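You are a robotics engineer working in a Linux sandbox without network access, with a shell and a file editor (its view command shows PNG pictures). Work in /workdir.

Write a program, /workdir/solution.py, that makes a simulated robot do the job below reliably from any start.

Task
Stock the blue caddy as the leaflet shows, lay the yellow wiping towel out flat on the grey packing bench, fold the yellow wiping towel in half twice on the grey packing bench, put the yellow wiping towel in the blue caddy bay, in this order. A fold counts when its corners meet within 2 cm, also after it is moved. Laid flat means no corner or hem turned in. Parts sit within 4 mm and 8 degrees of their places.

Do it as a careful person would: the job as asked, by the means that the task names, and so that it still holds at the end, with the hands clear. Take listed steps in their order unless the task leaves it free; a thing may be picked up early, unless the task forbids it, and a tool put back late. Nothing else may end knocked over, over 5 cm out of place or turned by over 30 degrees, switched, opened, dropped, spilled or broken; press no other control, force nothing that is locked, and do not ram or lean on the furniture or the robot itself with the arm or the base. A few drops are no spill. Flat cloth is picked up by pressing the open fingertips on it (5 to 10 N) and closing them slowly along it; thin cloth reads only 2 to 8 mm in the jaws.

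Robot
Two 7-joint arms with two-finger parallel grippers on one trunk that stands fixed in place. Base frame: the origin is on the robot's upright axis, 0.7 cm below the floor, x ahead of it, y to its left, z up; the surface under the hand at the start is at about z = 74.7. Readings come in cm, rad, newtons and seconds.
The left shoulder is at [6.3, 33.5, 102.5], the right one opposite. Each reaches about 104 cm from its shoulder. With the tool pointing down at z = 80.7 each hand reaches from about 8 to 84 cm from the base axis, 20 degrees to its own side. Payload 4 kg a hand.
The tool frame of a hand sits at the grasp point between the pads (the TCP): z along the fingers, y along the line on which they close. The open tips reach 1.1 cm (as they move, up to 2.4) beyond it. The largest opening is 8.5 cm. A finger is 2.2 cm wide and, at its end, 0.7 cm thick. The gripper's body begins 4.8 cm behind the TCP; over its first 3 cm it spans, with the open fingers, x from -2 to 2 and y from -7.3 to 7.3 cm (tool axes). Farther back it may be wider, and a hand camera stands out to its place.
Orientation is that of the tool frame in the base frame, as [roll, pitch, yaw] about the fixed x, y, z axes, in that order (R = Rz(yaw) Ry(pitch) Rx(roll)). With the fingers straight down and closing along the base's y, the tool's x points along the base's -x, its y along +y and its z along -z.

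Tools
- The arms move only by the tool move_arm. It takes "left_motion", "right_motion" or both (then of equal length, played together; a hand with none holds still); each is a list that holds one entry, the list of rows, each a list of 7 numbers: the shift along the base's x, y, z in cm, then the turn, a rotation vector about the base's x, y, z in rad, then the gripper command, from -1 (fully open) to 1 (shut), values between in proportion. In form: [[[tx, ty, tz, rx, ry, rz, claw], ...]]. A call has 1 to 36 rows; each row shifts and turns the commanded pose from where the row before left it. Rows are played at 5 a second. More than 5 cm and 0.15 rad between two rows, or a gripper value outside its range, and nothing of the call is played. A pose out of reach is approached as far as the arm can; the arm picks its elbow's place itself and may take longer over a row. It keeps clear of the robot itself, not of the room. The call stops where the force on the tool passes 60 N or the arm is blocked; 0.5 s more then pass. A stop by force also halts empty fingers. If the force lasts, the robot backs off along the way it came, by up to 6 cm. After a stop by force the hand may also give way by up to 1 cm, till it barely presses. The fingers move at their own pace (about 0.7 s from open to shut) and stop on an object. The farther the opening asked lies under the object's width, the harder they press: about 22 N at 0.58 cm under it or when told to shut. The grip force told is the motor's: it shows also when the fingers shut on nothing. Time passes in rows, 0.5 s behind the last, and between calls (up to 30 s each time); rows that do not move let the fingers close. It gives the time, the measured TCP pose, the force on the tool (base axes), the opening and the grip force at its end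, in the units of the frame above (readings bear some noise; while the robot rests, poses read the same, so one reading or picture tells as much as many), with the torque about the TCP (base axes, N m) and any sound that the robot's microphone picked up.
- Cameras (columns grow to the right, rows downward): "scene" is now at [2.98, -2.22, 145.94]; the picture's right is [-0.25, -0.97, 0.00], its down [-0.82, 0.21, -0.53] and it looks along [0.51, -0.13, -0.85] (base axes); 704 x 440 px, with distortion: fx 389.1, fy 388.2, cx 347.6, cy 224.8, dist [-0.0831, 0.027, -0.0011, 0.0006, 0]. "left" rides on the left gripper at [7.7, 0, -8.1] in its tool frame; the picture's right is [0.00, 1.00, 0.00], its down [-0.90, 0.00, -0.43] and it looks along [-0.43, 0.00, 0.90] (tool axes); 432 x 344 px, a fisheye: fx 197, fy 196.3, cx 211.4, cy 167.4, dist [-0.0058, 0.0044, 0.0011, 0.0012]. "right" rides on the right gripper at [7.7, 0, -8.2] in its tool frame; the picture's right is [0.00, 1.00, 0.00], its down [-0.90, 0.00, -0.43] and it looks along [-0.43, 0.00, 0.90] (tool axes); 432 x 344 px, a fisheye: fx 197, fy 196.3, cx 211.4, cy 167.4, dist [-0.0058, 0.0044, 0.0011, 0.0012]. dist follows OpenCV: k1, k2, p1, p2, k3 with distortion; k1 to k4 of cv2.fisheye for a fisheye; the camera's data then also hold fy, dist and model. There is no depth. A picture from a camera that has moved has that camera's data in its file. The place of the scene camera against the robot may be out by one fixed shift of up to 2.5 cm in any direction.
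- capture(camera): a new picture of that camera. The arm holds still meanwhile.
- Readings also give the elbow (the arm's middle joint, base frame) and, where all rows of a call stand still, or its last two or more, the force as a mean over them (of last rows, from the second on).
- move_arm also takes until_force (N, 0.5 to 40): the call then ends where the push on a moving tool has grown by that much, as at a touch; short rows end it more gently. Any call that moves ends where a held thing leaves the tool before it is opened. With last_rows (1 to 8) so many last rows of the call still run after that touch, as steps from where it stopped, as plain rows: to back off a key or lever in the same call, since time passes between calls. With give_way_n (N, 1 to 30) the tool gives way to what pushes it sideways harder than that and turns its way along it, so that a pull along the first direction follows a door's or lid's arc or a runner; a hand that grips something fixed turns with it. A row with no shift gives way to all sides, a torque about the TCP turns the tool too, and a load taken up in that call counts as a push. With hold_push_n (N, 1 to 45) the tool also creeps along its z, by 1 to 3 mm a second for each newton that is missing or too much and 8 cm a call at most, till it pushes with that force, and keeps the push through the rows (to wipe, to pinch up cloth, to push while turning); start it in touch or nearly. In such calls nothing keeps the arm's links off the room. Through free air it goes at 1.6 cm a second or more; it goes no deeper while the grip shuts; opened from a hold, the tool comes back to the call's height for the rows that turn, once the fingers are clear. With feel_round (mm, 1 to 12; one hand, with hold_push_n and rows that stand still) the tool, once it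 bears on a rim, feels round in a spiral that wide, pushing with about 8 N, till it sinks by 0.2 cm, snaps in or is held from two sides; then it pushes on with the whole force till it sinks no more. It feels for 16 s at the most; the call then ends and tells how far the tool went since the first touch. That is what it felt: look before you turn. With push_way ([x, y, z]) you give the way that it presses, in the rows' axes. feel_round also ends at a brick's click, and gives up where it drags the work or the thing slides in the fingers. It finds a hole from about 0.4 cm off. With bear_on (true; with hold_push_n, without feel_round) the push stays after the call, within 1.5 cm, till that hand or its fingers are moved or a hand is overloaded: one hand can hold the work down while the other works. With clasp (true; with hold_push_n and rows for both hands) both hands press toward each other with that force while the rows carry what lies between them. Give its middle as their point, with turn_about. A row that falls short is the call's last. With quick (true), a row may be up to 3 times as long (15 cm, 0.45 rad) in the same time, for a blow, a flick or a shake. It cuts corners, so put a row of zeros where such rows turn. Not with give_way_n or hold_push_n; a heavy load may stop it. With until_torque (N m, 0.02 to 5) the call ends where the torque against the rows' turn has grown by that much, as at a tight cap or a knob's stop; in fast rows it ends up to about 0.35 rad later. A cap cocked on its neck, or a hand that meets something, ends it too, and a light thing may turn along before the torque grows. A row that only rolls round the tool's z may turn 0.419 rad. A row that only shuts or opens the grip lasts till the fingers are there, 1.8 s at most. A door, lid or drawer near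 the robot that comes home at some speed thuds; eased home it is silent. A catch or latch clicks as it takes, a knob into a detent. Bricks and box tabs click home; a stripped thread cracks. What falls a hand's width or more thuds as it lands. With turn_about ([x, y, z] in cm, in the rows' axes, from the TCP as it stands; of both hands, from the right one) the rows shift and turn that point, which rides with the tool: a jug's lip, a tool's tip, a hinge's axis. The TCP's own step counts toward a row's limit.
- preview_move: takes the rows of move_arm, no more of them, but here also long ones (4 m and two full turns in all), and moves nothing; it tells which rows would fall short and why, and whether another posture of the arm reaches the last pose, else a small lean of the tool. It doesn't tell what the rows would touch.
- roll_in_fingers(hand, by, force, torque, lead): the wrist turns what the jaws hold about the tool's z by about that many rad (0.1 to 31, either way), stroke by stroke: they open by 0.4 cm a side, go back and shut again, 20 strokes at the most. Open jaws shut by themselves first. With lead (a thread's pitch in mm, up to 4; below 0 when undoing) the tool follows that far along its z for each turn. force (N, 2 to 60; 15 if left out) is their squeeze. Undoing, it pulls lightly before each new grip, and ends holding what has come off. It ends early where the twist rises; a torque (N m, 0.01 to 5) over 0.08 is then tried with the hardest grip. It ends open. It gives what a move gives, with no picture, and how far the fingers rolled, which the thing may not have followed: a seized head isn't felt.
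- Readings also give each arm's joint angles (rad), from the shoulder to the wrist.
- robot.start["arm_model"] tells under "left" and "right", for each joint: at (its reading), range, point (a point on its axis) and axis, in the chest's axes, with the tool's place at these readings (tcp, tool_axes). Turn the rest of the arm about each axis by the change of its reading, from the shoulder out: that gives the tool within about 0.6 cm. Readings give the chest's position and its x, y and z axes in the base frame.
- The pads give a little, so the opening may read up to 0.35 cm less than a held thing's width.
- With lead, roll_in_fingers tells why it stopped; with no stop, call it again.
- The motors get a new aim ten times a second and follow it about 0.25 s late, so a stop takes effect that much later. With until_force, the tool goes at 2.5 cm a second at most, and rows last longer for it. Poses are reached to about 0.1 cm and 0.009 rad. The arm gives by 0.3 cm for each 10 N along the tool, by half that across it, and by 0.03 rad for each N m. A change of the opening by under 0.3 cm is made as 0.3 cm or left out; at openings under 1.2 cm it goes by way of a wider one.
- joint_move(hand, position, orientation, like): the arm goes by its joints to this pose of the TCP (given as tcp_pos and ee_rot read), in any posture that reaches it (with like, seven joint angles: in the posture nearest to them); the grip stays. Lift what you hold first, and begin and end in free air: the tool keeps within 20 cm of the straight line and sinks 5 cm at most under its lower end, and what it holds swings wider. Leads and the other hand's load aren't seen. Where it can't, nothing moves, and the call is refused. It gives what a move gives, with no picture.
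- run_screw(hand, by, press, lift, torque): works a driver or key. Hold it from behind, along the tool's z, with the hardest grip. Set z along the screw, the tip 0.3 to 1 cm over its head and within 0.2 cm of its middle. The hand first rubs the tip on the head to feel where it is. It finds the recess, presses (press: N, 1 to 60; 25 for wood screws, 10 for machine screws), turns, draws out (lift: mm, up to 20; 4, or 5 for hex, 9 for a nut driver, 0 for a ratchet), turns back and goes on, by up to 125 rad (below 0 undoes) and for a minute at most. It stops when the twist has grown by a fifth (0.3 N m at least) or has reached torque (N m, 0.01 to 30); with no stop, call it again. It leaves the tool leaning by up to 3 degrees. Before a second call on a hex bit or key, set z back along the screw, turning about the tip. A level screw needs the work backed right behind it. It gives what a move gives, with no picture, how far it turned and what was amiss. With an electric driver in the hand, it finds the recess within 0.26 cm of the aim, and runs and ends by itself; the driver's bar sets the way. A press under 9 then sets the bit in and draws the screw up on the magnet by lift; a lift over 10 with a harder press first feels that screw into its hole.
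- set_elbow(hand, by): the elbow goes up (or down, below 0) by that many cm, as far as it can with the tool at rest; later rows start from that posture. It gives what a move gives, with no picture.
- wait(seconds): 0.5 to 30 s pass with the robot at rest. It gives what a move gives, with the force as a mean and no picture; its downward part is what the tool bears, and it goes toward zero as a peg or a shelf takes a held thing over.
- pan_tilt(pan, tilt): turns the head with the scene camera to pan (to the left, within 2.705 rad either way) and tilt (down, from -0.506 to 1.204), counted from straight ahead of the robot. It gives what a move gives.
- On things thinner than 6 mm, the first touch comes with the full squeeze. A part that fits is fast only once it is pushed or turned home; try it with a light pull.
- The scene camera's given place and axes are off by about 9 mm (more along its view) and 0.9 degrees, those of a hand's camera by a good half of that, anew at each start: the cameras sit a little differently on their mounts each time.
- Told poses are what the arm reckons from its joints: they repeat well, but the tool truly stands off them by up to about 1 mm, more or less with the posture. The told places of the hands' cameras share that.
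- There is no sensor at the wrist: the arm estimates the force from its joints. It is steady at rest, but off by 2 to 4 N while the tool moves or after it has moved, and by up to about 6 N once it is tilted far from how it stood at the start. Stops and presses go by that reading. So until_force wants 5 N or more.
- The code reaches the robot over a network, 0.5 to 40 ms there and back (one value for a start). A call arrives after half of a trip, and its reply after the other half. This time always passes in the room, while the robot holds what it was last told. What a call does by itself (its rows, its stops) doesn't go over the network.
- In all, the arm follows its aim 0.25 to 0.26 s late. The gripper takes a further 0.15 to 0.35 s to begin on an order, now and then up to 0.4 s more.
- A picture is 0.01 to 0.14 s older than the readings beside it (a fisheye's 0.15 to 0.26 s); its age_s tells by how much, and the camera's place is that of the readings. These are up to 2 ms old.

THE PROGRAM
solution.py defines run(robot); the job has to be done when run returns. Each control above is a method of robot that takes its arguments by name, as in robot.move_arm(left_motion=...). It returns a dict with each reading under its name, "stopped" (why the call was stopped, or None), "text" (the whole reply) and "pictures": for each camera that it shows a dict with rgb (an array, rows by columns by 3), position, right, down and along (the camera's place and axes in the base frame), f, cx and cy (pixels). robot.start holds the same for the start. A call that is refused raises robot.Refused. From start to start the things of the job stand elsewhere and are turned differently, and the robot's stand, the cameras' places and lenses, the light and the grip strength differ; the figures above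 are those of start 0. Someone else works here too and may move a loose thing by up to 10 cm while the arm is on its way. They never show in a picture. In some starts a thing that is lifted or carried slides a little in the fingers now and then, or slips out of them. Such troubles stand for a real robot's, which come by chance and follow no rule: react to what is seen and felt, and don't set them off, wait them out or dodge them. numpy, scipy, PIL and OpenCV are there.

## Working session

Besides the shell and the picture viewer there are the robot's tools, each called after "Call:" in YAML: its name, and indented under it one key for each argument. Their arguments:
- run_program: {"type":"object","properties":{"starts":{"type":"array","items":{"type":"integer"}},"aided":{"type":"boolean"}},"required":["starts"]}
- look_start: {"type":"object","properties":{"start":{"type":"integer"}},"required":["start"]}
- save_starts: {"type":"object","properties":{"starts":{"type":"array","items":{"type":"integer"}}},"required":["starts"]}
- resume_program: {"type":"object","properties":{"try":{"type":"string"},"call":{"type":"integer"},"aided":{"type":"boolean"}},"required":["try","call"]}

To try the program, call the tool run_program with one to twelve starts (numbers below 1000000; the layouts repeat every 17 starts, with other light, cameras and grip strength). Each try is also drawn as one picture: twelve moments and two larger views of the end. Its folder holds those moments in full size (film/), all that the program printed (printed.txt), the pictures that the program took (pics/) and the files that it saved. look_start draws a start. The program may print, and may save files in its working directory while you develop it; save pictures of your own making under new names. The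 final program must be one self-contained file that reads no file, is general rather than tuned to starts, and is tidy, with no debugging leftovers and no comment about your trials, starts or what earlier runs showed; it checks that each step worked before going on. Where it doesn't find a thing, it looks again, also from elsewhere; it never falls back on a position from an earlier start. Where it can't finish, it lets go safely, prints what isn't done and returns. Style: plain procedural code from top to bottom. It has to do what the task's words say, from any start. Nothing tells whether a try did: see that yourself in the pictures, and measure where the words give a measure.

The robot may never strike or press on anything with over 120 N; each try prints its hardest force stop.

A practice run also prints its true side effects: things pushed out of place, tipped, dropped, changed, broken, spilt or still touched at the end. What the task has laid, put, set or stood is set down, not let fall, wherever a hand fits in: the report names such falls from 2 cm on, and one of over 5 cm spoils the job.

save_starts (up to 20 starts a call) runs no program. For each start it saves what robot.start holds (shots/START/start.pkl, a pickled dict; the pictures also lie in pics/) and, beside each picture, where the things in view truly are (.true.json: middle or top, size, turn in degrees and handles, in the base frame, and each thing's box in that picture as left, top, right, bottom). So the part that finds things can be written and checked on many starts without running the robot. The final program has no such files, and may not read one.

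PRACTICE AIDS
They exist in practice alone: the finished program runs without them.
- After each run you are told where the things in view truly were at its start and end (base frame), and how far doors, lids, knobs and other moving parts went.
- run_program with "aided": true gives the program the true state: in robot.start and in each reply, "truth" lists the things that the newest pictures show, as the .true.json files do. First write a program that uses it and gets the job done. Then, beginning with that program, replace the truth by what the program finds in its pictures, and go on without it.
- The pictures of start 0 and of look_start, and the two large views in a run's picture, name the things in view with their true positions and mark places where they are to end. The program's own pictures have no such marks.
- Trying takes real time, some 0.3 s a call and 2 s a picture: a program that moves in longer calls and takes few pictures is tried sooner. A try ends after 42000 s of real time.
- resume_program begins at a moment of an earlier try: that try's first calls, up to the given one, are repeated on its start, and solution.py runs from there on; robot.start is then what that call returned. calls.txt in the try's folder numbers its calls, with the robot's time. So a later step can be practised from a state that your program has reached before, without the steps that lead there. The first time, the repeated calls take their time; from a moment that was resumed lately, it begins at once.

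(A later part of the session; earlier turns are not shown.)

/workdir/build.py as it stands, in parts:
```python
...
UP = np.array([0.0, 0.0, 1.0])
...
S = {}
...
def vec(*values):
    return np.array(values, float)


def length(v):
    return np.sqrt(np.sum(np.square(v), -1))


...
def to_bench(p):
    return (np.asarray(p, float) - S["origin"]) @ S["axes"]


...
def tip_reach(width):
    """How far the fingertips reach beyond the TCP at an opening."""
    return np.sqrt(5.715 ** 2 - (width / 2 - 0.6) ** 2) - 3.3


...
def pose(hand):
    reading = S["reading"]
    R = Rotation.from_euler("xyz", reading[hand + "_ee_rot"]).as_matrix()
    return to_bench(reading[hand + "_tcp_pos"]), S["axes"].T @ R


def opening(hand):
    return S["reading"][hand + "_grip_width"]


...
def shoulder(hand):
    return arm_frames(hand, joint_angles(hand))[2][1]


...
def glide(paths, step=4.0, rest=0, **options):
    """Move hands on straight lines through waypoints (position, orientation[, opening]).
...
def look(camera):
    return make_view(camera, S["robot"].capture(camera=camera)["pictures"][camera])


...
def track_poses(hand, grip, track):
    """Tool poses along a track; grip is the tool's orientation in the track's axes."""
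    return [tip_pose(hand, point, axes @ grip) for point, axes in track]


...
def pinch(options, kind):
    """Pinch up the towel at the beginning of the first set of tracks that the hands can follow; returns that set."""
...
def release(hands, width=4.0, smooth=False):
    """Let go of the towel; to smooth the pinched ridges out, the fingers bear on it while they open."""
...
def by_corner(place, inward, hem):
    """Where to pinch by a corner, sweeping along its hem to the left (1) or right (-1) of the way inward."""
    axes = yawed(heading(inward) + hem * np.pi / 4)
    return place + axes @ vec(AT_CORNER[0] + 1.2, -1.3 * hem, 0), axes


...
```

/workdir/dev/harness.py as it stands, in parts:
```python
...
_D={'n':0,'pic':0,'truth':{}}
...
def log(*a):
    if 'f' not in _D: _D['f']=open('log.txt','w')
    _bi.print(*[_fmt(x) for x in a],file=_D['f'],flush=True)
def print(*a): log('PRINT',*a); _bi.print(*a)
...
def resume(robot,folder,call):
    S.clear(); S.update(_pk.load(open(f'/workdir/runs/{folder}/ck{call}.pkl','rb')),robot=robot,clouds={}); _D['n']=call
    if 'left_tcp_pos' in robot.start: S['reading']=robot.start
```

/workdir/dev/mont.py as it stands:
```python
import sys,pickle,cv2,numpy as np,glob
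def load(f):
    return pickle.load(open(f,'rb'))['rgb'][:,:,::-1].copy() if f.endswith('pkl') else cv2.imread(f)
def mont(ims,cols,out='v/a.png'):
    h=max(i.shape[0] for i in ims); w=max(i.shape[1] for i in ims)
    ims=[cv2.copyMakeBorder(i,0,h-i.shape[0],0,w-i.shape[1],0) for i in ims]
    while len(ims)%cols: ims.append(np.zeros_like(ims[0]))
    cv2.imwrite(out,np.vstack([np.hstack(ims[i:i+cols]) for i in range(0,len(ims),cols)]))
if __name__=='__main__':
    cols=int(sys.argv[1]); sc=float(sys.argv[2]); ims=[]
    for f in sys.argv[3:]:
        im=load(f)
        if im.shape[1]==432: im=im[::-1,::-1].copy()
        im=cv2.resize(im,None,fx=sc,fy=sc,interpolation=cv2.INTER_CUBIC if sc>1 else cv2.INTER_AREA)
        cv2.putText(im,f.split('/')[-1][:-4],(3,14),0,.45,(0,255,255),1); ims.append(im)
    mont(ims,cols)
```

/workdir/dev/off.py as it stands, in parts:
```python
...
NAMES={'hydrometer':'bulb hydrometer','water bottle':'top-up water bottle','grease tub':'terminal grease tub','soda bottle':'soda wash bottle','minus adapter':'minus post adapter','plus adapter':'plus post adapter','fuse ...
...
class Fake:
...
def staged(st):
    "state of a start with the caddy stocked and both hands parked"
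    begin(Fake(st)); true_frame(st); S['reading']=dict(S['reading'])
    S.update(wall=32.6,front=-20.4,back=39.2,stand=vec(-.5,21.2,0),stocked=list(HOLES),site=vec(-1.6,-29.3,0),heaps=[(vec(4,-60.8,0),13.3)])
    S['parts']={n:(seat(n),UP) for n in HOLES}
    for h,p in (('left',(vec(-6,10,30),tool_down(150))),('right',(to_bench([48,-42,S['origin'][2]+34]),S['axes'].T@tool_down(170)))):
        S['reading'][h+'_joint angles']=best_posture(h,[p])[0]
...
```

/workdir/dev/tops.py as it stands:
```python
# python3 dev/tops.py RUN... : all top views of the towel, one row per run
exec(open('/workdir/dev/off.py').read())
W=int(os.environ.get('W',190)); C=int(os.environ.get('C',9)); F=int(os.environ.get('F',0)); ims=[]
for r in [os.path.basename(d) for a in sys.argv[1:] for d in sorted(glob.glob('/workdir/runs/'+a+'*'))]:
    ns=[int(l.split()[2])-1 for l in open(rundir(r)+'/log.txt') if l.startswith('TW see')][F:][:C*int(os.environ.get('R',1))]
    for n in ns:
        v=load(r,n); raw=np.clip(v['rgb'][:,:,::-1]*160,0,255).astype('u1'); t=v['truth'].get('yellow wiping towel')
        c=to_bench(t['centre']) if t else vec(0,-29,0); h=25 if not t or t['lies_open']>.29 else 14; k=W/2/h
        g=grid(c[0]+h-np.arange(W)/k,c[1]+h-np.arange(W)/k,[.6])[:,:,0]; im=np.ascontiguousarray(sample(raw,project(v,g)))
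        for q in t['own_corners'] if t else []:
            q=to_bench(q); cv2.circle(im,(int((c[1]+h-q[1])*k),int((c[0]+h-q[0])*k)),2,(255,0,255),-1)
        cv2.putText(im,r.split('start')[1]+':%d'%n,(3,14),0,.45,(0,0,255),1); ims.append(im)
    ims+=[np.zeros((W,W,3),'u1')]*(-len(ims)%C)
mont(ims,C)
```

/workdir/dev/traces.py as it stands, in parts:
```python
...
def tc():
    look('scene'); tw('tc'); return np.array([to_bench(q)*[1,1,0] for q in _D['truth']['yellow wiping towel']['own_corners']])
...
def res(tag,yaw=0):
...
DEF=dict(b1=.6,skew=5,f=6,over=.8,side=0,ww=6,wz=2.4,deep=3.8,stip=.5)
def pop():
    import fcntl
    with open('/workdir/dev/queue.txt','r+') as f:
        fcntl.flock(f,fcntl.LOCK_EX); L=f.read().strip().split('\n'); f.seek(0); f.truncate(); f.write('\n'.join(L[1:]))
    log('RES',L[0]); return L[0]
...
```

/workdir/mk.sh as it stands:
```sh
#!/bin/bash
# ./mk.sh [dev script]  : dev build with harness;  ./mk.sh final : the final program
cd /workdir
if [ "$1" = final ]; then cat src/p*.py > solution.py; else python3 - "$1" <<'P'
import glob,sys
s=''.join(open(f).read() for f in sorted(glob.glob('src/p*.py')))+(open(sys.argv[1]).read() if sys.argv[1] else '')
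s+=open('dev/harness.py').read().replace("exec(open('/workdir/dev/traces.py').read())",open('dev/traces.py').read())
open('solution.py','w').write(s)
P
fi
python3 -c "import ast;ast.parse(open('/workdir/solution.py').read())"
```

View /workdir/v/a.png

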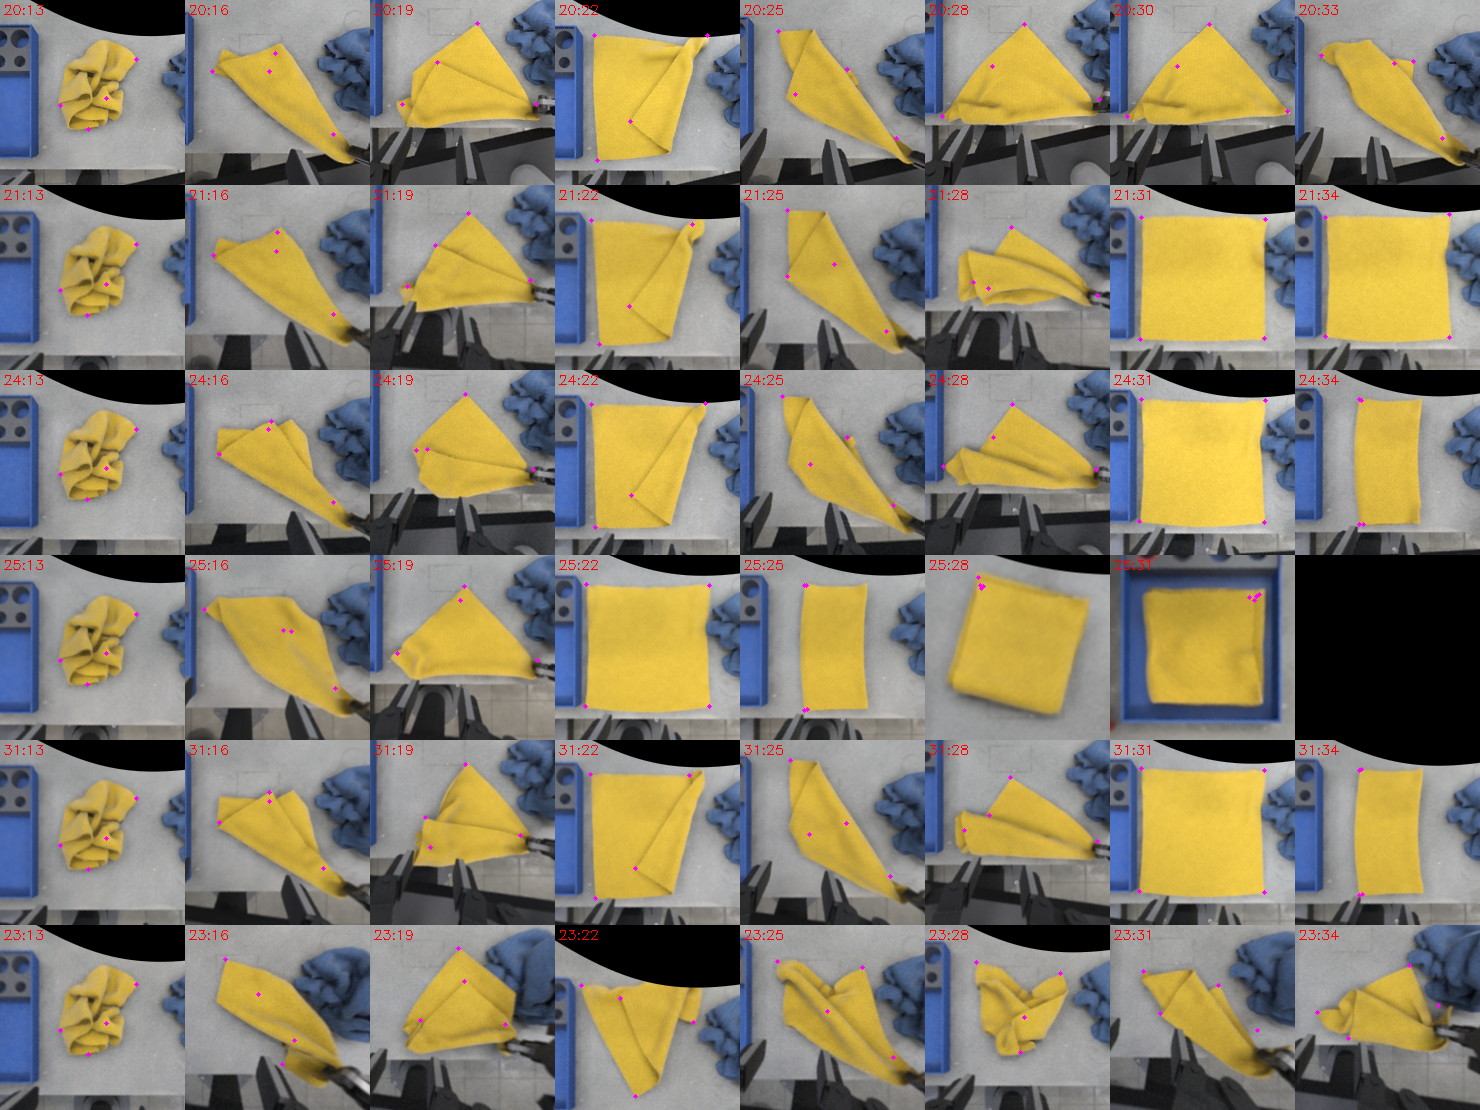

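```bash
cd /workdir && rm -f v/a.png; F=1 C=10 W=165 python3 dev/tops.py 047_start22 047_start28 047_start32 047_start27; grep QUAD runs/047_start21/log.txt | tail -3
```

```text
QUAD 1092.85 (-16.8 -46.5) (15.4 -46.9) (15.8 -13.5) (-17.4 -13.4)
QUAD 1074.48 (-17.6 -13.1) (-17.2 -46.3) (16.2 -46.3) (15.7 -12.9)
QUAD 1069.40 (-17.4 -12.9) (-17.1 -45.8) (16.3 -46.4) (15.4 -12.9)
```

View /workdir/v/a.png

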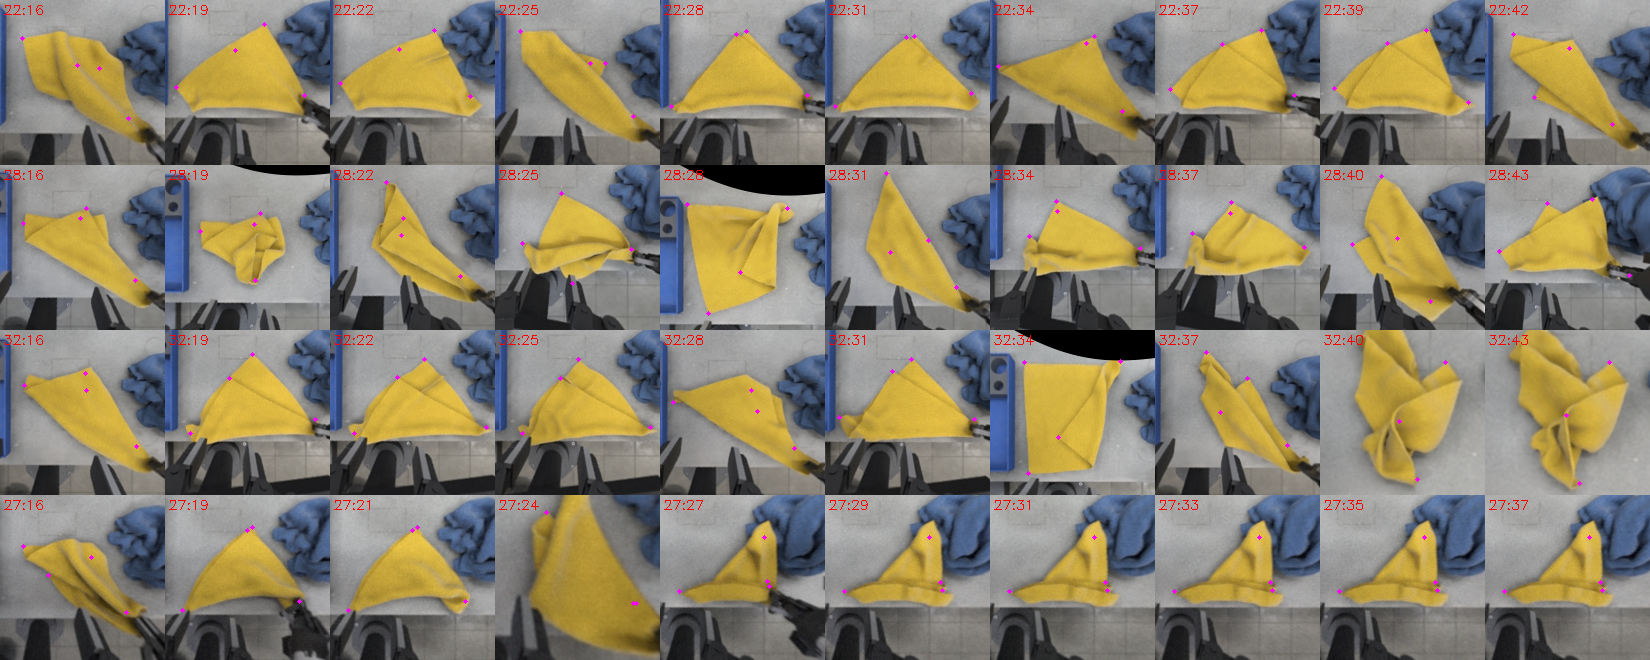

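Call:
save_starts:
  starts: [30,47,64,81,29,33,34,35,36,98,1000,1001,1002,1003,1004,1005,1006,1007,1008,1009]

```text
shots/30: start.pkl, pics/000_scene.true.json, pics/000_right.true.json, pics/000_left.true.json
shots/47: start.pkl, pics/000_scene.true.json, pics/000_right.true.json, pics/000_left.true.json
shots/64: start.pkl, pics/000_scene.true.json, pics/000_right.true.json, pics/000_left.true.json
shots/81: start.pkl, pics/000_scene.true.json, pics/000_right.true.json, pics/000_left.true.json
shots/29: start.pkl, pics/000_scene.true.json, pics/000_right.true.json, pics/000_left.true.json
shots/33: start.pkl, pics/000_scene.true.json, pics/000_right.true.json, pics/000_left.true.json
shots/34: start.pkl, pics/000_scene.true.json, pics/000_right.true.json, pics/000_left.true.json
shots/35: start.pkl, pics/000_scene.true.json, pics/000_right.true.json, pics/000_left.true.json
shots/36: start.pkl, pics/000_scene.true.json, pics/000_right.true.json, pics/000_left.true.json
shots/98: start.pkl, pics/000_scene.true.json, pics/000_right.true.json, pics/000_left.true.json
shots/1000: start.pkl, pics/000_scene.true.json, pics/000_right.true.json, pics/000_left.true.json
shots/1001: start.pkl, pics/000_scene.true.json, pics/000_right.true.json, pics/000_left.true.json
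shots/1002: start.pkl, pics/000_scene.true.json, pics/000_right.true.json, pics/000_left.true.json
shots/1003: start.pkl, pics/000_scene.true.json, pics/000_right.true.json, pics/000_left.true.json
shots/1004: start.pkl, pics/000_scene.true.json, pics/000_right.true.json, pics/000_left.true.json
shots/1005: start.pkl, pics/000_scene.true.json, pics/000_right.true.json, pics/000_left.true.json
shots/1006: start.pkl, pics/000_scene.true.json, pics/000_right.true.json, pics/000_left.true.json
shots/1007: start.pkl, pics/000_scene.true.json, pics/000_right.true.json, pics/000_left.true.json
shots/1008: start.pkl, pics/000_scene.true.json, pics/000_right.true.json, pics/000_left.true.json
shots/1009: start.pkl, pics/000_scene.true.json, pics/000_right.true.json, pics/000_left.true.json
```

```bash
cd /workdir
cat > dev/e12.py <<'P'
exec(open('dev/off.py').read())
seen={}
for st in sorted(int(os.path.basename(d)) for d in glob.glob('shots/*')):
    T=start_truth(st); c=T['blue call-out caddy']; key=(st%17,*np.round(c['centre'][:2]).astype(int).tolist(),round(c['yaw']+90)); seen.setdefault(key,[]).append(st)
for k in sorted(seen): print(k,seen[k],end='; ')
P
python3 dev/e12.py
```

```text
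Traceback (most recent call last):
  File "/workdir/dev/e12.py", line 4, in <module>
    T=start_truth(st); c=T['blue call-out caddy']; key=(st%17,*np.round(c['centre'][:2]).astype(int).tolist(),round(c['yaw']+90)); seen.setdefault(key,[]).append(st)
                         ~^^^^^^^^^^^^^^^^^^^^^^^
KeyError: 'blue call-out caddy'
```

```bash
cd /workdir && sed -i "s/T=start_truth(st); c=T\['blue call-out caddy'\]/T=start_truth(st); c=T.get('blue call-out caddy',dict(centre=[0,0],yaw=-90))/" dev/e12.py && python3 dev/e12.py
```

```text
(0, 51, 19, -5) [0, 17, 34, 1003]; (1, 47, 15, -5) [1, 18]; (1, 57, 14, -5) [35, 1004]; (2, 53, 27, 2) [2, 19, 36, 1005]; (3, 51, 9, -13) [3, 1006]; (4, 52, 23, 4) [4, 1007]; (5, 56, 31, 13) [5, 1008]; (6, 47, 34, 8) [6, 1009]; (7, 47, 14, -3) [7]; (8, 54, 23, 4) [8]; (9, 55, 26, 0) [9]; (10, 44, 51, 31) [10]; (11, 50, 26, 11) [11]; (12, 52, 31, 12) [12, 29]; (13, 0, 0, 0) [81]; (13, 44, 44, 12) [13, 98]; (13, 70, -6, -33) [30, 47, 64]; (14, 43, 26, 8) [14, 1000]; (15, 58, 10, -8) [15, 1001]; (16, 50, 22, 1) [16, 33, 1002]; 
```

```bash
cd /workdir && cat tab.py | head -12; cat > /tmp/a.py <<'P'
exec(open('dev/off.py').read())
for st in (81,30,13):
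    print(st,{k[-12:]:np.round(v['centre'][:2]).astype(int).tolist() if 'centre' in v else 0 for k,v in start_truth(st).items()}); s=Fake(st).start; print(s['head pan, tilt'],s['left_tcp_pos'],s['right_tcp_pos'])
mont([cv2.resize(cv2.imread(f'shots/{s}/pics/000_scene.png'),None,fx=.75,fy=.75) for s in (81,30,13)],3)
P
rm -f v/a.png; python3 /tmp/a.py
```

```text
import json,numpy as np,pickle,sys
def truth(s):
    T={}
    for c in ('scene','left','right'):
        for t in json.load(open(f'shots/{s}/pics/000_{c}.true.json'))['things']:
            T[t['name']]=t
    return T
if __name__=='__main__':
  for s in range(20):
    T=truth(s); d=pickle.load(open(f'shots/{s}/start.pkl','rb'))
    c=T['blue call-out caddy']; a=np.radians(c['yaw']+90); o=np.array(c['centre'][:2])
    R=np.array([[np.cos(a),np.sin(a)],[-np.sin(a),np.cos(a)]])
81 {' wash bottle': [96, -6], 'water bottle': [108, -8], 'l grease tub': [87, 14], 'b hydrometer': [83, 7], 're fuse tube': [80, 18], 'post adapter': [72, 28], 'rminal brush': [70, 16], 'wiping towel': [56, -28], 'acking bench': 0, 'ue caddy bay': 0, 'work t-shirt': [39, -55]}
[-0.571, 0.801] [44.08, 13.04, 109.44] [49.61, -38.14, 105.2]
30 {' wash bottle': [96, -6], 'water bottle': [108, -8], 'l grease tub': [87, 14], 'b hydrometer': [83, 7], 're fuse tube': [80, 18], 'post adapter': [72, 28], 'rminal brush': [70, 16], 'wiping towel': [56, -28], 'acking bench': 0, 'ue caddy bay': 0, 'pplies stand': [82, 12], 'work t-shirt': [39, -55], 'll-out caddy': [70, -6]}
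[-0.559, 0.874] [52.64, 13.44, 102.08] [44.13, -31.68, 109.41]
13 {' wash bottle': [62, 62], 'water bottle': [73, 68], 'l grease tub': [42, 69], 'b hydrometer': [44, 62], 're fuse tube': [34, 68], 'post adapter': [21, 69], 'rminal brush': [28, 58], 'wiping towel': [50, 18], 'acking bench': 0, 'ue caddy bay': 0, 'pplies stand': [39, 65], 'll-out caddy': [44, 44], 'work t-shirt': [57, -13]}
[0.155, 0.976] [35.92, 52.8, 108.72] [37.3, 4.87, 106.25]
```

View /workdir/v/a.png

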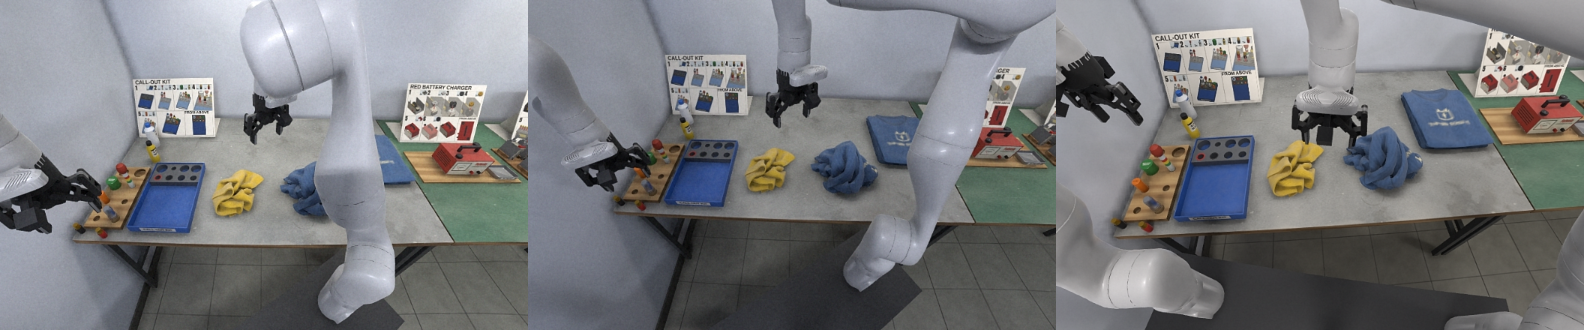

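Call:
save_starts:
  starts: [37,38,39,40,41,42,43,44,45,46,48,49,50,51,52,53,54,55,56,57]

```text
shots/37: start.pkl, pics/000_scene.true.json, pics/000_right.true.json, pics/000_left.true.json
shots/38: start.pkl, pics/000_scene.true.json, pics/000_right.true.json, pics/000_left.true.json
shots/39: start.pkl, pics/000_scene.true.json, pics/000_right.true.json, pics/000_left.true.json
shots/40: start.pkl, pics/000_scene.true.json, pics/000_right.true.json, pics/000_left.true.json
shots/41: start.pkl, pics/000_scene.true.json, pics/000_right.true.json, pics/000_left.true.json
shots/42: start.pkl, pics/000_scene.true.json, pics/000_right.true.json, pics/000_left.true.json
shots/43: start.pkl, pics/000_scene.true.json, pics/000_right.true.json, pics/000_left.true.json
shots/44: start.pkl, pics/000_scene.true.json, pics/000_right.true.json, pics/000_left.true.json
shots/45: start.pkl, pics/000_scene.true.json, pics/000_right.true.json, pics/000_left.true.json
shots/46: start.pkl, pics/000_scene.true.json, pics/000_right.true.json, pics/000_left.true.json
shots/48: start.pkl, pics/000_scene.true.json, pics/000_right.true.json, pics/000_left.true.json
shots/49: start.pkl, pics/000_scene.true.json, pics/000_right.true.json, pics/000_left.true.json
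shots/50: start.pkl, pics/000_scene.true.json, pics/000_right.true.json, pics/000_left.true.json
shots/51: start.pkl, pics/000_scene.true.json, pics/000_right.true.json, pics/000_left.true.json
shots/52: start.pkl, pics/000_scene.true.json, pics/000_right.true.json, pics/000_left.true.json
shots/53: start.pkl, pics/000_scene.true.json, pics/000_right.true.json, pics/000_left.true.json
shots/54: start.pkl, pics/000_scene.true.json, pics/000_right.true.json, pics/000_left.true.json
shots/55: start.pkl, pics/000_scene.true.json, pics/000_right.true.json, pics/000_left.true.json
shots/56: start.pkl, pics/000_scene.true.json, pics/000_right.true.json, pics/000_left.true.json
shots/57: start.pkl, pics/000_scene.true.json, pics/000_right.true.json, pics/000_left.true.json
```

Call:
save_starts:
  starts: [58,59,60,61,62,63,65,66,67,68,69,70,71,72,73,74,75,76,77,78]

```text
shots/58: start.pkl, pics/000_scene.true.json, pics/000_right.true.json, pics/000_left.true.json
shots/59: start.pkl, pics/000_scene.true.json, pics/000_right.true.json, pics/000_left.true.json
shots/60: start.pkl, pics/000_scene.true.json, pics/000_right.true.json, pics/000_left.true.json
shots/61: start.pkl, pics/000_scene.true.json, pics/000_right.true.json, pics/000_left.true.json
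shots/62: start.pkl, pics/000_scene.true.json, pics/000_right.true.json, pics/000_left.true.json
shots/63: start.pkl, pics/000_scene.true.json, pics/000_right.true.json, pics/000_left.true.json
shots/65: start.pkl, pics/000_scene.true.json, pics/000_right.true.json, pics/000_left.true.json
shots/66: start.pkl, pics/000_scene.true.json, pics/000_right.true.json, pics/000_left.true.json
shots/67: start.pkl, pics/000_scene.true.json, pics/000_right.true.json, pics/000_left.true.json
shots/68: start.pkl, pics/000_scene.true.json, pics/000_right.true.json, pics/000_left.true.json
shots/69: start.pkl, pics/000_scene.true.json, pics/000_right.true.json, pics/000_left.true.json
shots/70: start.pkl, pics/000_scene.true.json, pics/000_right.true.json, pics/000_left.true.json
shots/71: start.pkl, pics/000_scene.true.json, pics/000_right.true.json, pics/000_left.true.json
shots/72: start.pkl, pics/000_scene.true.json, pics/000_right.true.json, pics/000_left.true.json
shots/73: start.pkl, pics/000_scene.true.json, pics/000_right.true.json, pics/000_left.true.json
shots/74: start.pkl, pics/000_scene.true.json, pics/000_right.true.json, pics/000_left.true.json
shots/75: start.pkl, pics/000_scene.true.json, pics/000_right.true.json, pics/000_left.true.json
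shots/76: start.pkl, pics/000_scene.true.json, pics/000_right.true.json, pics/000_left.true.json
shots/77: start.pkl, pics/000_scene.true.json, pics/000_right.true.json, pics/000_left.true.json
shots/78: start.pkl, pics/000_scene.true.json, pics/000_right.true.json, pics/000_left.true.json
```

Call:
save_starts:
  starts: [79,80,82,83,84,85,86,87,88,89,90,91,92,93,94,95,96,97,99,26]

```text
shots/79: start.pkl, pics/000_scene.true.json, pics/000_right.true.json, pics/000_left.true.json
shots/80: start.pkl, pics/000_scene.true.json, pics/000_right.true.json, pics/000_left.true.json
shots/82: start.pkl, pics/000_scene.true.json, pics/000_right.true.json, pics/000_left.true.json
shots/83: start.pkl, pics/000_scene.true.json, pics/000_right.true.json, pics/000_left.true.json
shots/84: start.pkl, pics/000_scene.true.json, pics/000_right.true.json, pics/000_left.true.json
shots/85: start.pkl, pics/000_scene.true.json, pics/000_right.true.json, pics/000_left.true.json
shots/86: start.pkl, pics/000_scene.true.json, pics/000_right.true.json, pics/000_left.true.json
shots/87: start.pkl, pics/000_scene.true.json, pics/000_right.true.json, pics/000_left.true.json
shots/88: start.pkl, pics/000_scene.true.json, pics/000_right.true.json, pics/000_left.true.json
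shots/89: start.pkl, pics/000_scene.true.json, pics/000_right.true.json, pics/000_left.true.json
shots/90: start.pkl, pics/000_scene.true.json, pics/000_right.true.json, pics/000_left.true.json
shots/91: start.pkl, pics/000_scene.true.json, pics/000_right.true.json, pics/000_left.true.json
shots/92: start.pkl, pics/000_scene.true.json, pics/000_right.true.json, pics/000_left.true.json
shots/93: start.pkl, pics/000_scene.true.json, pics/000_right.true.json, pics/000_left.true.json
shots/94: start.pkl, pics/000_scene.true.json, pics/000_right.true.json, pics/000_left.true.json
shots/95: start.pkl, pics/000_scene.true.json, pics/000_right.true.json, pics/000_left.true.json
shots/96: start.pkl, pics/000_scene.true.json, pics/000_right.true.json, pics/000_left.true.json
shots/97: start.pkl, pics/000_scene.true.json, pics/000_right.true.json, pics/000_left.true.json
shots/99: start.pkl, pics/000_scene.true.json, pics/000_right.true.json, pics/000_left.true.json
shots/26: start.pkl, pics/000_scene.true.json, pics/000_right.true.json, pics/000_left.true.json
```

```bash
cd /workdir && cat > dev/e12.py <<'P'
exec(open('dev/off.py').read())
seen={}
for st in sorted(int(os.path.basename(d)) for d in glob.glob('shots/*')):
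    T=start_truth(st); c=T.get('yellow wiping towel',dict(own_corners=[[0,0]])); key=(st%17,*np.round(c['own_corners'][0][:2]).astype(int).tolist())
    key=next((k for k in seen if k[0]==key[0] and abs(k[1]-key[1])+abs(k[2]-key[2])<3),key); seen.setdefault(key,[]).append(st)
for k in sorted(seen): print(k,seen[k][0],'x%d'%len(seen[k]),end='; ')
P
python3 dev/e12.py
```

```text
(0, 47, -11) 0 x7; (1, 43, -15) 1 x5; (1, 53, -15) 35 x2; (2, 53, -3) 2 x7; (3, 44, -20) 3 x6; (4, 53, -7) 4 x6; (5, 62, 2) 5 x6; (6, 50, 4) 6 x6; (7, 44, -15) 7 x5; (8, 45, -8) 42 x1; (8, 55, -7) 8 x4; (9, 44, -4) 26 x1; (9, 54, -4) 9 x5; (10, 53, -6) 95 x1; (10, 58, 25) 10 x4; (11, 55, -4) 11 x5; (12, 51, 6) 46 x2; (12, 56, 2) 12 x4; (13, 49, 14) 13 x2; (13, 53, -30) 30 x4; (14, 46, -4) 14 x6; (15, 49, -14) 49 x2; (15, 53, -19) 15 x3; (16, 50, -8) 16 x6; 
```

```bash
cd /workdir
cat > /tmp/a.py <<'P'
exec(open('dev/off.py').read())
for st in list(range(17))+[35,42,26,95,46,30,49]:
    try: staged(st)
    except KeyError as e: print(st,'no',e); continue
    T=start_truth(st); d={n:(length(to_bench(T[m]['centre'])-shoulder('left')),length(to_bench(T[m]['centre'])-shoulder('right'))) for n,m in NAMES.items() if m in T}
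    if st<17: print(st,'%.0f'%max(v[0] for v in d.values()),end='; ')
    else: print('\n',st,np.round(shoulder('left')[:2]),np.round(shoulder('right')[:2]),' '.join('%s %.0f/%.0f'%(n[:4],*v) for n,v in d.items() if v[0]>72),end='')
P
python3 /tmp/a.py; cat src/p6_stock.py
```

```text
0 76; 1 73; 2 82; 3 82; 4 73; 5 74; 6 79; 7 75; 8 80; 9 85; 10 76; 11 74; 12 79; 13 79; 14 67; 15 86; 16 79; 
 35 [-52.  15.] [-46. -52.] grea 77/103 soda 83/105
 42 [-37.  14.] [-42. -53.] 
 26 [-39.   7.] [-39. -60.] soda 75/103
 95 [-56.  -2.] [-40. -67.] wate 92/117 soda 74/102 plus 85/104
 46 [-39.   7.] [-53. -59.] grea 74/115
 30 [nan nan] [-39. -58.] 
 49 [-50.  11.] [-41. -56.] soda 82/108 plus 79/107# ------------------------------------------------------- stocking the caddy

# For each part: the height above its foot that the fingertips keep clear of, and its width above that.
GRIPS = {
    "hydrometer": (10.6, 3.6), "water bottle": (8.0, 4.8), "grease tub": (3.6, 4.4), "soda bottle": (6.0, 3.9),
    "minus adapter": (3.2, 1.7), "plus adapter": (3.2, 1.7), "fuse tube": (4.2, 2.6), "brush": (5.6, 2.7),
}
PAD = 1.1


def tipped(axis):
    """The shortest turn from upright to an axis."""
    return turn(unit(np.cross(UP, axis)) * np.arccos(np.clip(axis[2], -1, 1)))


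def make_hold(name, lean, aside=0.0):
    """A way of holding a part: its foot and axis in tool axes."""
    lowest, width = GRIPS[name]
    R = tool_down(0, lean)
    middle_of_pads = vec(aside, 0, lowest + PAD * (abs(R[0, 2]) + abs(R[2, 2])))
    return vec(0, 0, tip_reach(width) - PAD) - middle_of_pads @ R, UP @ R


def holding_pose(hold, place, yaw, lift=0.0):
    """The tool pose at which a held part is at, or above, a place (foot, axis)."""
    R = tipped(place[1]) @ tool_down(yaw, np.degrees(np.arctan2(-hold[1][0], -hold[1][2])))
    return place[0] - R @ hold[0] + lift * UP, R


def yaw_options(name, hold, place, gap):
    """Yaws at which the hand, opened by gap, has room round a part, each with a merit up to 1."""
    level = np.degrees(heading(place[1])) % 180
    yaws = np.arange(45, 316, 15) if place[1][2] > 0.95 else (level, level + 180)
    cloud = hand_cloud(GRIPS[name][1] + gap)
    wanted = np.clip(1.0 - 0.15 * cloud[:, 2], 0.7, 2.0)
    poses = [holding_pose(hold, place, yaw) for yaw in yaws]
    room = room_distance(np.array([p + cloud @ R.T for p, R in poses]), name)
    return [(min(merit, 1.0), yaw) for merit, yaw in zip((room / wanted).min(1), yaws) if merit > 0.3]


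def carry_path(name, hold, start, start_yaw, end, end_yaw):
    """Tool poses that take a held part from above one place to above another, no higher than needed."""
    z, r = part_shape(name)[:2]
    core = hold[0] + np.linspace(r.max() / 2, z[-1], 6)[:, None] * hold[1]
    cloud = np.vstack([core, hand_cloud(GRIPS[name][1])])
    girth = np.r_[r.max() * np.ones(len(core)), np.zeros(len(cloud) - len(core))]
    for height, turn_on_the_way in itertools.product((5.5, 8.0, 11.0, 14.0, 17.5), (True, False)):
        first, last = [(vec(*foot[:2], height), axis) for foot, axis in (start, end)]
        halfway = ((first[0] + last[0]) / 2 if turn_on_the_way else last[0]), unit(start[1] + end[1] + 0.01 * UP)
        poses = [holding_pose(hold, first, start_yaw), holding_pose(hold, halfway, (start_yaw + end_yaw) / 2),
                 holding_pose(hold, last, end_yaw)]
        if not turn_on_the_way:
            poses.insert(1, holding_pose(hold, (last[0], start[1]), start_yaw))
        way = [poses[0]] + [step for a, b in zip(poses, poses[1:]) for step in between(a, b, 1.5)]
        room = (room_distance(np.array([p + cloud @ R.T for p, R in way]), name) - girth).min(1)
        by_wall = np.min(S["wall"] - (poses[0][0] + cloud @ poses[0][1].T)[:, 1] - girth)
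        if room.min() > min(1.2, by_wall - 0.1):
            return poses
    return None


def plan_transfer(name, end):
    """How to take a part to a place: hold, yaws at both ends and all tool poses; or None."""
    start, choices = S["parts"][name], []
    upright = start[1][2] > 0.95
    for lean, aside in itertools.product(range(-48, 73, 8), (0.0,) if upright else (0.0, 0.4, -0.4, 0.8, -0.8)):
        hold = make_hold(name, lean, aside)
        if part_distance(hand_cloud(GRIPS[name][1] + 1.6), name, *hold).min() > 0.3:
            for (a, first), (b, last) in itertools.product(yaw_options(name, hold, start, 1.6),
                                                           yaw_options(name, hold, end, 1.0)):
                merit = min(a, b) + 0.4 * (a + b) - 0.004 * abs(lean - 8) - 0.3 * abs(aside)
                choices.append((merit - 0.001 * abs(first - last) - 0.0005 * abs(first - 150), lean, aside, first, last))
    reachable = {}
    for _, lean, aside, first, last in sorted(choices, reverse=True):
        hold = make_hold(name, lean, aside)
        ends = {(lean, first, 0): holding_pose(hold, start, first), (lean, last, 1): holding_pose(hold, end, last)}
        for key, (p, R) in ends.items():
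            if key not in reachable:
                reachable[key] = 3 * (best_posture("left", [(above(p), R), (p, R)])[1] > 1)
        if min(reachable[key] for key in ends) > 0:
            grip, release = ends.values()
            carry = carry_path(name, hold, start, first, end, last)
            poses = [(above(grip[0]), grip[1]), grip] + (carry or []) + [release, (above(release[0]), release[1])]
            if carry and best_posture("left", poses)[1] > 0.5:
                return hold, first, last, poses
            for key in ends:
                reachable[key] -= 1
    return None


def above(p):
    return vec(p[0], p[1], CLEAR_HEIGHT)


def settle(p, R):
    """Go to a pose that is near, exactly."""
    for _ in range(3):
        glide({"left": [(p, R)]}, step=1.5, rest=1)
        if length(pose("left")[0] - p) < 0.06:
            break


def check_hold(name):
    """Look whether the held part has slid in the fingers and the caddy has moved; returns whether either has."""
    views, caddy_was = [look("left"), look("scene")], S["caddy"]
    (p, R), (foot, axis) = pose("left"), S["hold"]
    foot, axis, grip_height = p + R @ foot, R @ axis, GRIPS[name][0] + PAD
    slides = grid(np.arange(-0.8, 0.9, 0.2), np.arange(-2.0, 1.1, 0.2), np.arange(-0.36, 0.37, 0.04)).reshape(-1, 3)
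    across = np.cross(R[:, 1], axis)
    axes = np.cos(slides[:, 2:]) * axis + np.sin(slides[:, 2:]) * across
    feet = foot + slides[:, :1] * across + (slides[:, 1:2] + grip_height) * axis - grip_height * axes
    edge, colour, _ = pose_scores(name, feet, axes, views)
    best = np.argmax(edge * (colour + 1) / (1 + 0.15 * length(slides * [2, 1, 6])))
    new_foot, new_axis, _, _ = fit_part(name, feet[best], axes[best], views, (3, 2, 1.5), 0.2, 0.02)
    slid = length((new_foot - foot) * [1, 1, 0.5]) > 0.25
    if slid:
        foot, axis = new_foot, new_axis
        S["hold"] = (foot - p) @ R * [1, 0, 1], unit(axis @ R * [1, 0, 1])
    S["parts"][name] = foot, axis
    refit_caddy(views[:1]) or refit_caddy(views)
    del S["parts"][name]
    return slid or length(S["caddy"] - caddy_was) > 0.5


def pick_up(name, hold, yaw, poses):
    """Grip a part after two fresh looks at it, and note how it lies in the fingers."""
    width = GRIPS[name][1]
    travel("left", poses)
    views = [look("left")]
    gone = [other for other, (foot, _) in S["parts"].items()
            if length(foot - S["parts"][name][0]) < 16 and is_gone(other, views)]
    if gone:
        raise Trouble(f"the {gone[0]} is not where it was")
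    clear = part_height(name) - GRIPS[name][0] + 1.0 if S["parts"][name][1][2] > 0.95 else 5.0
    glide({"left": [holding_pose(hold, S["parts"][name], yaw, clear)]}, step=3.0, rest=1)
    views.append(look("left"))
    foot, axis, score, _ = refind(name, views)
    if score < FOUND / 2 or is_gone(name, views[1:]) or length(foot - S["parts"][name][0]) > 1.0:
        raise Trouble(f"the {name} is not where it was")
    S["parts"][name] = place = foot, (UP if axis[2] > 0.999 else axis)
    glide({"left": [(*holding_pose(hold, place, yaw, clear), width + 1.6)]}, rest=2)
    if glide({"left": [holding_pose(hold, place, yaw)]}, step=0.5, until_force=9):
        raise Trouble(f"the fingers met something on their way round the {name}")
    settle(*holding_pose(hold, place, yaw))
    set_jaws(["left"], width + 0.5, 0.0)
    if abs(opening("left") - width) > 0.6:
        raise Trouble(f"the fingers did not get the {name}")
    p, R = pose("left")
    S["hold"] = (place[0] - p) @ R * [1, 0, 1], unit(place[1] @ R * [1, 0, 1])
    del S["parts"][name]
    shift_hand("left", 2 * UP, step=0.7)


def insert(name, yaw):
    """Lower the held part into its hole, feeling for the hole if the part lands on its rim."""
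    hover = INSERT_TOP - CADDY_FLOOR + 0.7
    offsets = [radius * yawed(np.radians(yaw) + 2 * np.pi * k / count)[:, 0]
               for radius, count in ((0.0, 1), (0.18, 6), (0.36, 10)) for k in range(count)]
    tries = 0
    for count in range(24):
        place = seat(name) + offsets[tries % len(offsets)], UP
        settle(*holding_pose(S["hold"], place, yaw, hover))
        p, R = holding_pose(S["hold"], place, yaw)
        glide({"left": [(p - 0.8 * UP, R)]}, step=0.25, until_force=6)
        if pose("left")[0][2] < p[2] + 0.9:
            return
        shift_hand("left", UP * max(p[2] + hover - pose("left")[0][2], 0.7))
        tries = 0 if count % 3 == 0 and check_hold(name) else tries + 1
    raise Trouble(f"the {name} does not go into its hole")


def let_go(width):
    """Open the left hand just enough, take it up and open it fully."""
    S["hold"] = None
    set_jaws(["left"], width)
    shift_hand("left", 3 * UP, step=1.0)
    rise("left")
    set_jaws(["left"], WIDEST)


def set_down(name, place, yaw):
    glide({"left": [holding_pose(S["hold"], place, yaw, 2.5)]}, step=2.0)
    glide({"left": [holding_pose(S["hold"], place, yaw, -1.0)]}, step=0.25, until_force=6)
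    S["parts"][name] = place
    let_go(GRIPS[name][1] + 1.0)


def free_spots(name):
    """Places in the caddy's bay and on the bench behind it that have room for a part, the best first."""
    spots = on_caddy([(x, y, CADDY_FLOOR) for x in (-6, -9) for y in (0, -4, 4)] + [(27, 0, 0), (27, -8, 0)])
    room = room_distance(spots + 4 * UP, name)
    return [spot for spot, free in zip(spots, room) if free > 6]


def transfer(name):
    """Take a part to its hole or, if the hand cannot, to where it can be gripped better."""
    ends = [(seat(name), UP)] + [(spot, UP) for spot in free_spots(name)[:1]]
    if S["parts"][name][1][2] < 0.95:
        axis, radius = yawed(S["caddy"][2]) @ vec(0, -1, 0), part_shape(name)[1].max()
        ends += [(spot + radius * UP - part_height(name) / 2 * axis, axis) for spot in free_spots(name)[:1]]
    for end in ends:
        plan = plan_transfer(name, end)
        if plan:
            break
    else:
        raise Trouble(f"there is no room to grip the {name}")
    hold, first, last, poses = plan
    pick_up(name, hold, first, poses)
    glide({"left": poses[2:-2]}, step=3.0, rest=1)
    if poses[-3][0][2] > poses[-2][0][2] + 6:
        check_hold(name)
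        end = (seat(name), UP) if end is ends[0] else end
        glide({"left": [holding_pose(S["hold"], end, last, lift) for lift in (poses[-3][0][2] - poses[-2][0][2], 5)]},
              step=2.0, rest=1)
    check_hold(name)
    if over_insert(end[0]):
        insert(name, last)
        S["parts"][name] = seat(name), UP
        let_go(GRIPS[name][1] + 1.0)
    else:
        set_down(name, end, last)


def is_seated(name):
    """Whether a fresh look shows a part at the bottom of its hole."""
    if length(S["parts"][name][0] - seat(name)) > 1.0:
        return False
    views = [look("left"), look("scene")]
    refit_caddy(views)
    foot, axis, score, _ = fit_part(name, seat(name), UP, views, shift=vec(0.1, 0.1, 0.5), tilt=0.02)
    return score > GONE and abs(foot[2] - CADDY_FLOOR) < 0.6 and axis[2] > 0.99


def free_left_hand(name):
    """After trouble: stand whatever is still held in a free place, and take the hand up."""
    if S["hold"] is None or opening("left") < 0.8:
        let_go(min(opening("left") + 1.0, WIDEST))
        return
    yaw = np.degrees(heading(pose("left")[1][:, 1])) - 90
    try:
        place = (free_spots(name) or [on_caddy([-6, 0, CADDY_FLOOR])])[0], UP
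        over = holding_pose(S["hold"], place, yaw, TALLEST + 1)
        rise("left", over[0][2])
        glide({"left": [over]}, step=3.0)
        check_hold(name)
        set_down(name, place, yaw)
    except Trouble:
        shift_hand("left", -UP * pose("left")[0][2], step=0.4, until_force=6)
        let_go(opening("left") + 1.0)


def stock_part(name):
    """Bring a part into its hole, with fresh tries after any trouble; returns whether it is there."""
    for _ in range(7):
        try:
            if name not in S["parts"]:
                raise Trouble(f"the {name} is not to be seen")
            if not is_seated(name):
                transfer(name)
                if not is_seated(name):
                    continue
            S["stocked"].append(name)
            return True
        except Trouble as trouble:
            print(f"{name}: {trouble}; looking again")
            free_left_hand(name)
            survey([name])
    return False
```

```bash
cd /workdir && cat > dev/d7.py <<'P'
def dev_run(robot):
    _D['film']=False; ck,q=eval(pop()); resume(robot,*ck); S.update(DEF); S.setdefault('false corners',[])
    globals()['check_unmoved']=lambda h:None
    c=tc(); res('f1'); o=_D['order']
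    for (lo,up,inw,hem),(w,rise_) in zip(((o[0],o[1],vec(-1,-1,0),-1),(o[3],o[2],vec(1,-1,0),1)),q):
        p,ax=by_corner(c[lo],inw,hem); tr={'left':[(p,ax),(p+9*UP+vec(0,-2,0),ax),(p+UP,ax)]}
        pinch([tr],(w,True,(-1,3),(0,))); look('left')
        if rise_:
            P,R=pose('left')
            with contextlib.suppress(Slip): glide({'left':[(P,R,2.0)]*3+[(P+rise_*UP,R)]*2+[(P+rise_*UP,R,0)]*4},rest=2)
            log('RES regrip',opening('left'),P[2]-tip_reach(0)); look('left')
        glide({'left':track_poses('left',S['pinched']['left'],tr['left'][1:2])},2,2); look('scene'); z=to_bench(_D['truth']['yellow wiping towel']['own_corners'])[:,2]
        log('RES',w,rise_,'bottom z',z[lo],'top z',z[up],opening('left'))
        glide({'left':track_poses('left',S['pinched']['left'],tr['left'][2:])},3); release(['left'])
P
cat > dev/queue.txt <<'E'
('041_start15',155),((3.0,0),(4.4,1.3))
('041_start15',155),((4.4,1.7),(2.4,0))
E
./mk.sh dev/d7.py
```

```text
(no output)
```

Call:
resume_program:
  try: "041_start15"
  call: 155
  aided: true

```text
start 15: the program ran to its end; ended at 433 s after 30 calls; force stops 0; side effects: none; picture: runs/052_start15/film.png
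truly, at the start (base frame, cm): soda wash bottle middle [89.5, 31.2, 80.1], turned -5.0 degrees; top-up water bottle middle [71.9, 26.2, 81.6], turned -98.0 degrees; terminal grease tub middle [65.0, 34.8, 77.5], turned -98.0 degrees; bulb hydrometer middle [64.0, 27.2, 82.0], turned -98.0 degrees; spare fuse tube middle [46.5, 42.1, 77.7], turned 99.0 degrees; plus post adapter middle [84.5, 33.8, 76.7], turned 145.0 degrees; minus post adapter middle [42.5, 34.7, 76.7], turned 12.0 degrees; terminal brush middle [42.0, 27.8, 78.6], turned -98.0 degrees; yellow wiping towel middle [55.2, -15.7, 76.2], its own corners [[53.0, -19.2, 74.6], [45.3, -13.1, 74.6], [52.9, -6.7, 76.6], [62.5, -28.6, 74.6]], 30% lying open; grey packing bench top [72.5, -29.3, 74.3], turned -98.0 degrees; blue caddy bay top [52.7, 10.9, 74.8], turned -98.0 degrees; supplies stand middle [60.5, 31.5, 75.3], turned -98.0 degrees; blue call-out caddy middle [58.2, 10.2, 76.1], turned -98.0 degrees; blue work t-shirt middle [51.5, -47.9, 78.4], its own corners (two of the hem, then the upper outer ends) [[57.6, -35.1, 74.5], [53.2, -48.2, 74.4], [45.0, -38.4, 74.6], [60.2, -42.1, 74.4]], the middle of its top edge [48.8, -61.6, 75.2], 13% lying open
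truly, at the end (base frame, cm): soda wash bottle middle [89.5, 31.2, 80.1], turned -5.0 degrees; top-up water bottle middle [71.9, 26.2, 81.6], turned -98.0 degrees; terminal grease tub middle [65.0, 34.8, 77.5], turned -98.0 degrees; bulb hydrometer middle [64.0, 27.2, 82.0], turned -98.0 degrees; spare fuse tube middle [46.5, 42.1, 77.7], turned 99.0 degrees; plus post adapter middle [84.5, 33.8, 76.7], turned 145.0 degrees; minus post adapter middle [42.5, 34.7, 76.7], turned 12.0 degrees; terminal brush middle [42.0, 27.8, 78.6], turned -98.0 degrees; yellow wiping towel middle [52.7, -18.2, 75.1], its own corners [[39.1, -7.5, 75.3], [38.4, -8.9, 74.6], [69.4, -13.1, 74.6], [65.2, -14.6, 75.1]], 48% lying open; grey packing bench top [72.5, -29.3, 74.3], turned -98.0 degrees; blue caddy bay top [52.7, 10.9, 74.8], turned -98.0 degrees; blue work t-shirt middle [51.4, -47.8, 78.4], its own corners (two of the hem, then the upper outer ends) [[56.8, -33.7, 74.5], [53.2, -48.2, 74.5], [45.0, -38.3, 74.6], [60.2, -42.1, 74.4]], the middle of its top edge [48.8, -61.6, 75.2], 13% lying open; blue call-out caddy middle [58.1, 10.2, 76.1], turned -98.0 degrees
```

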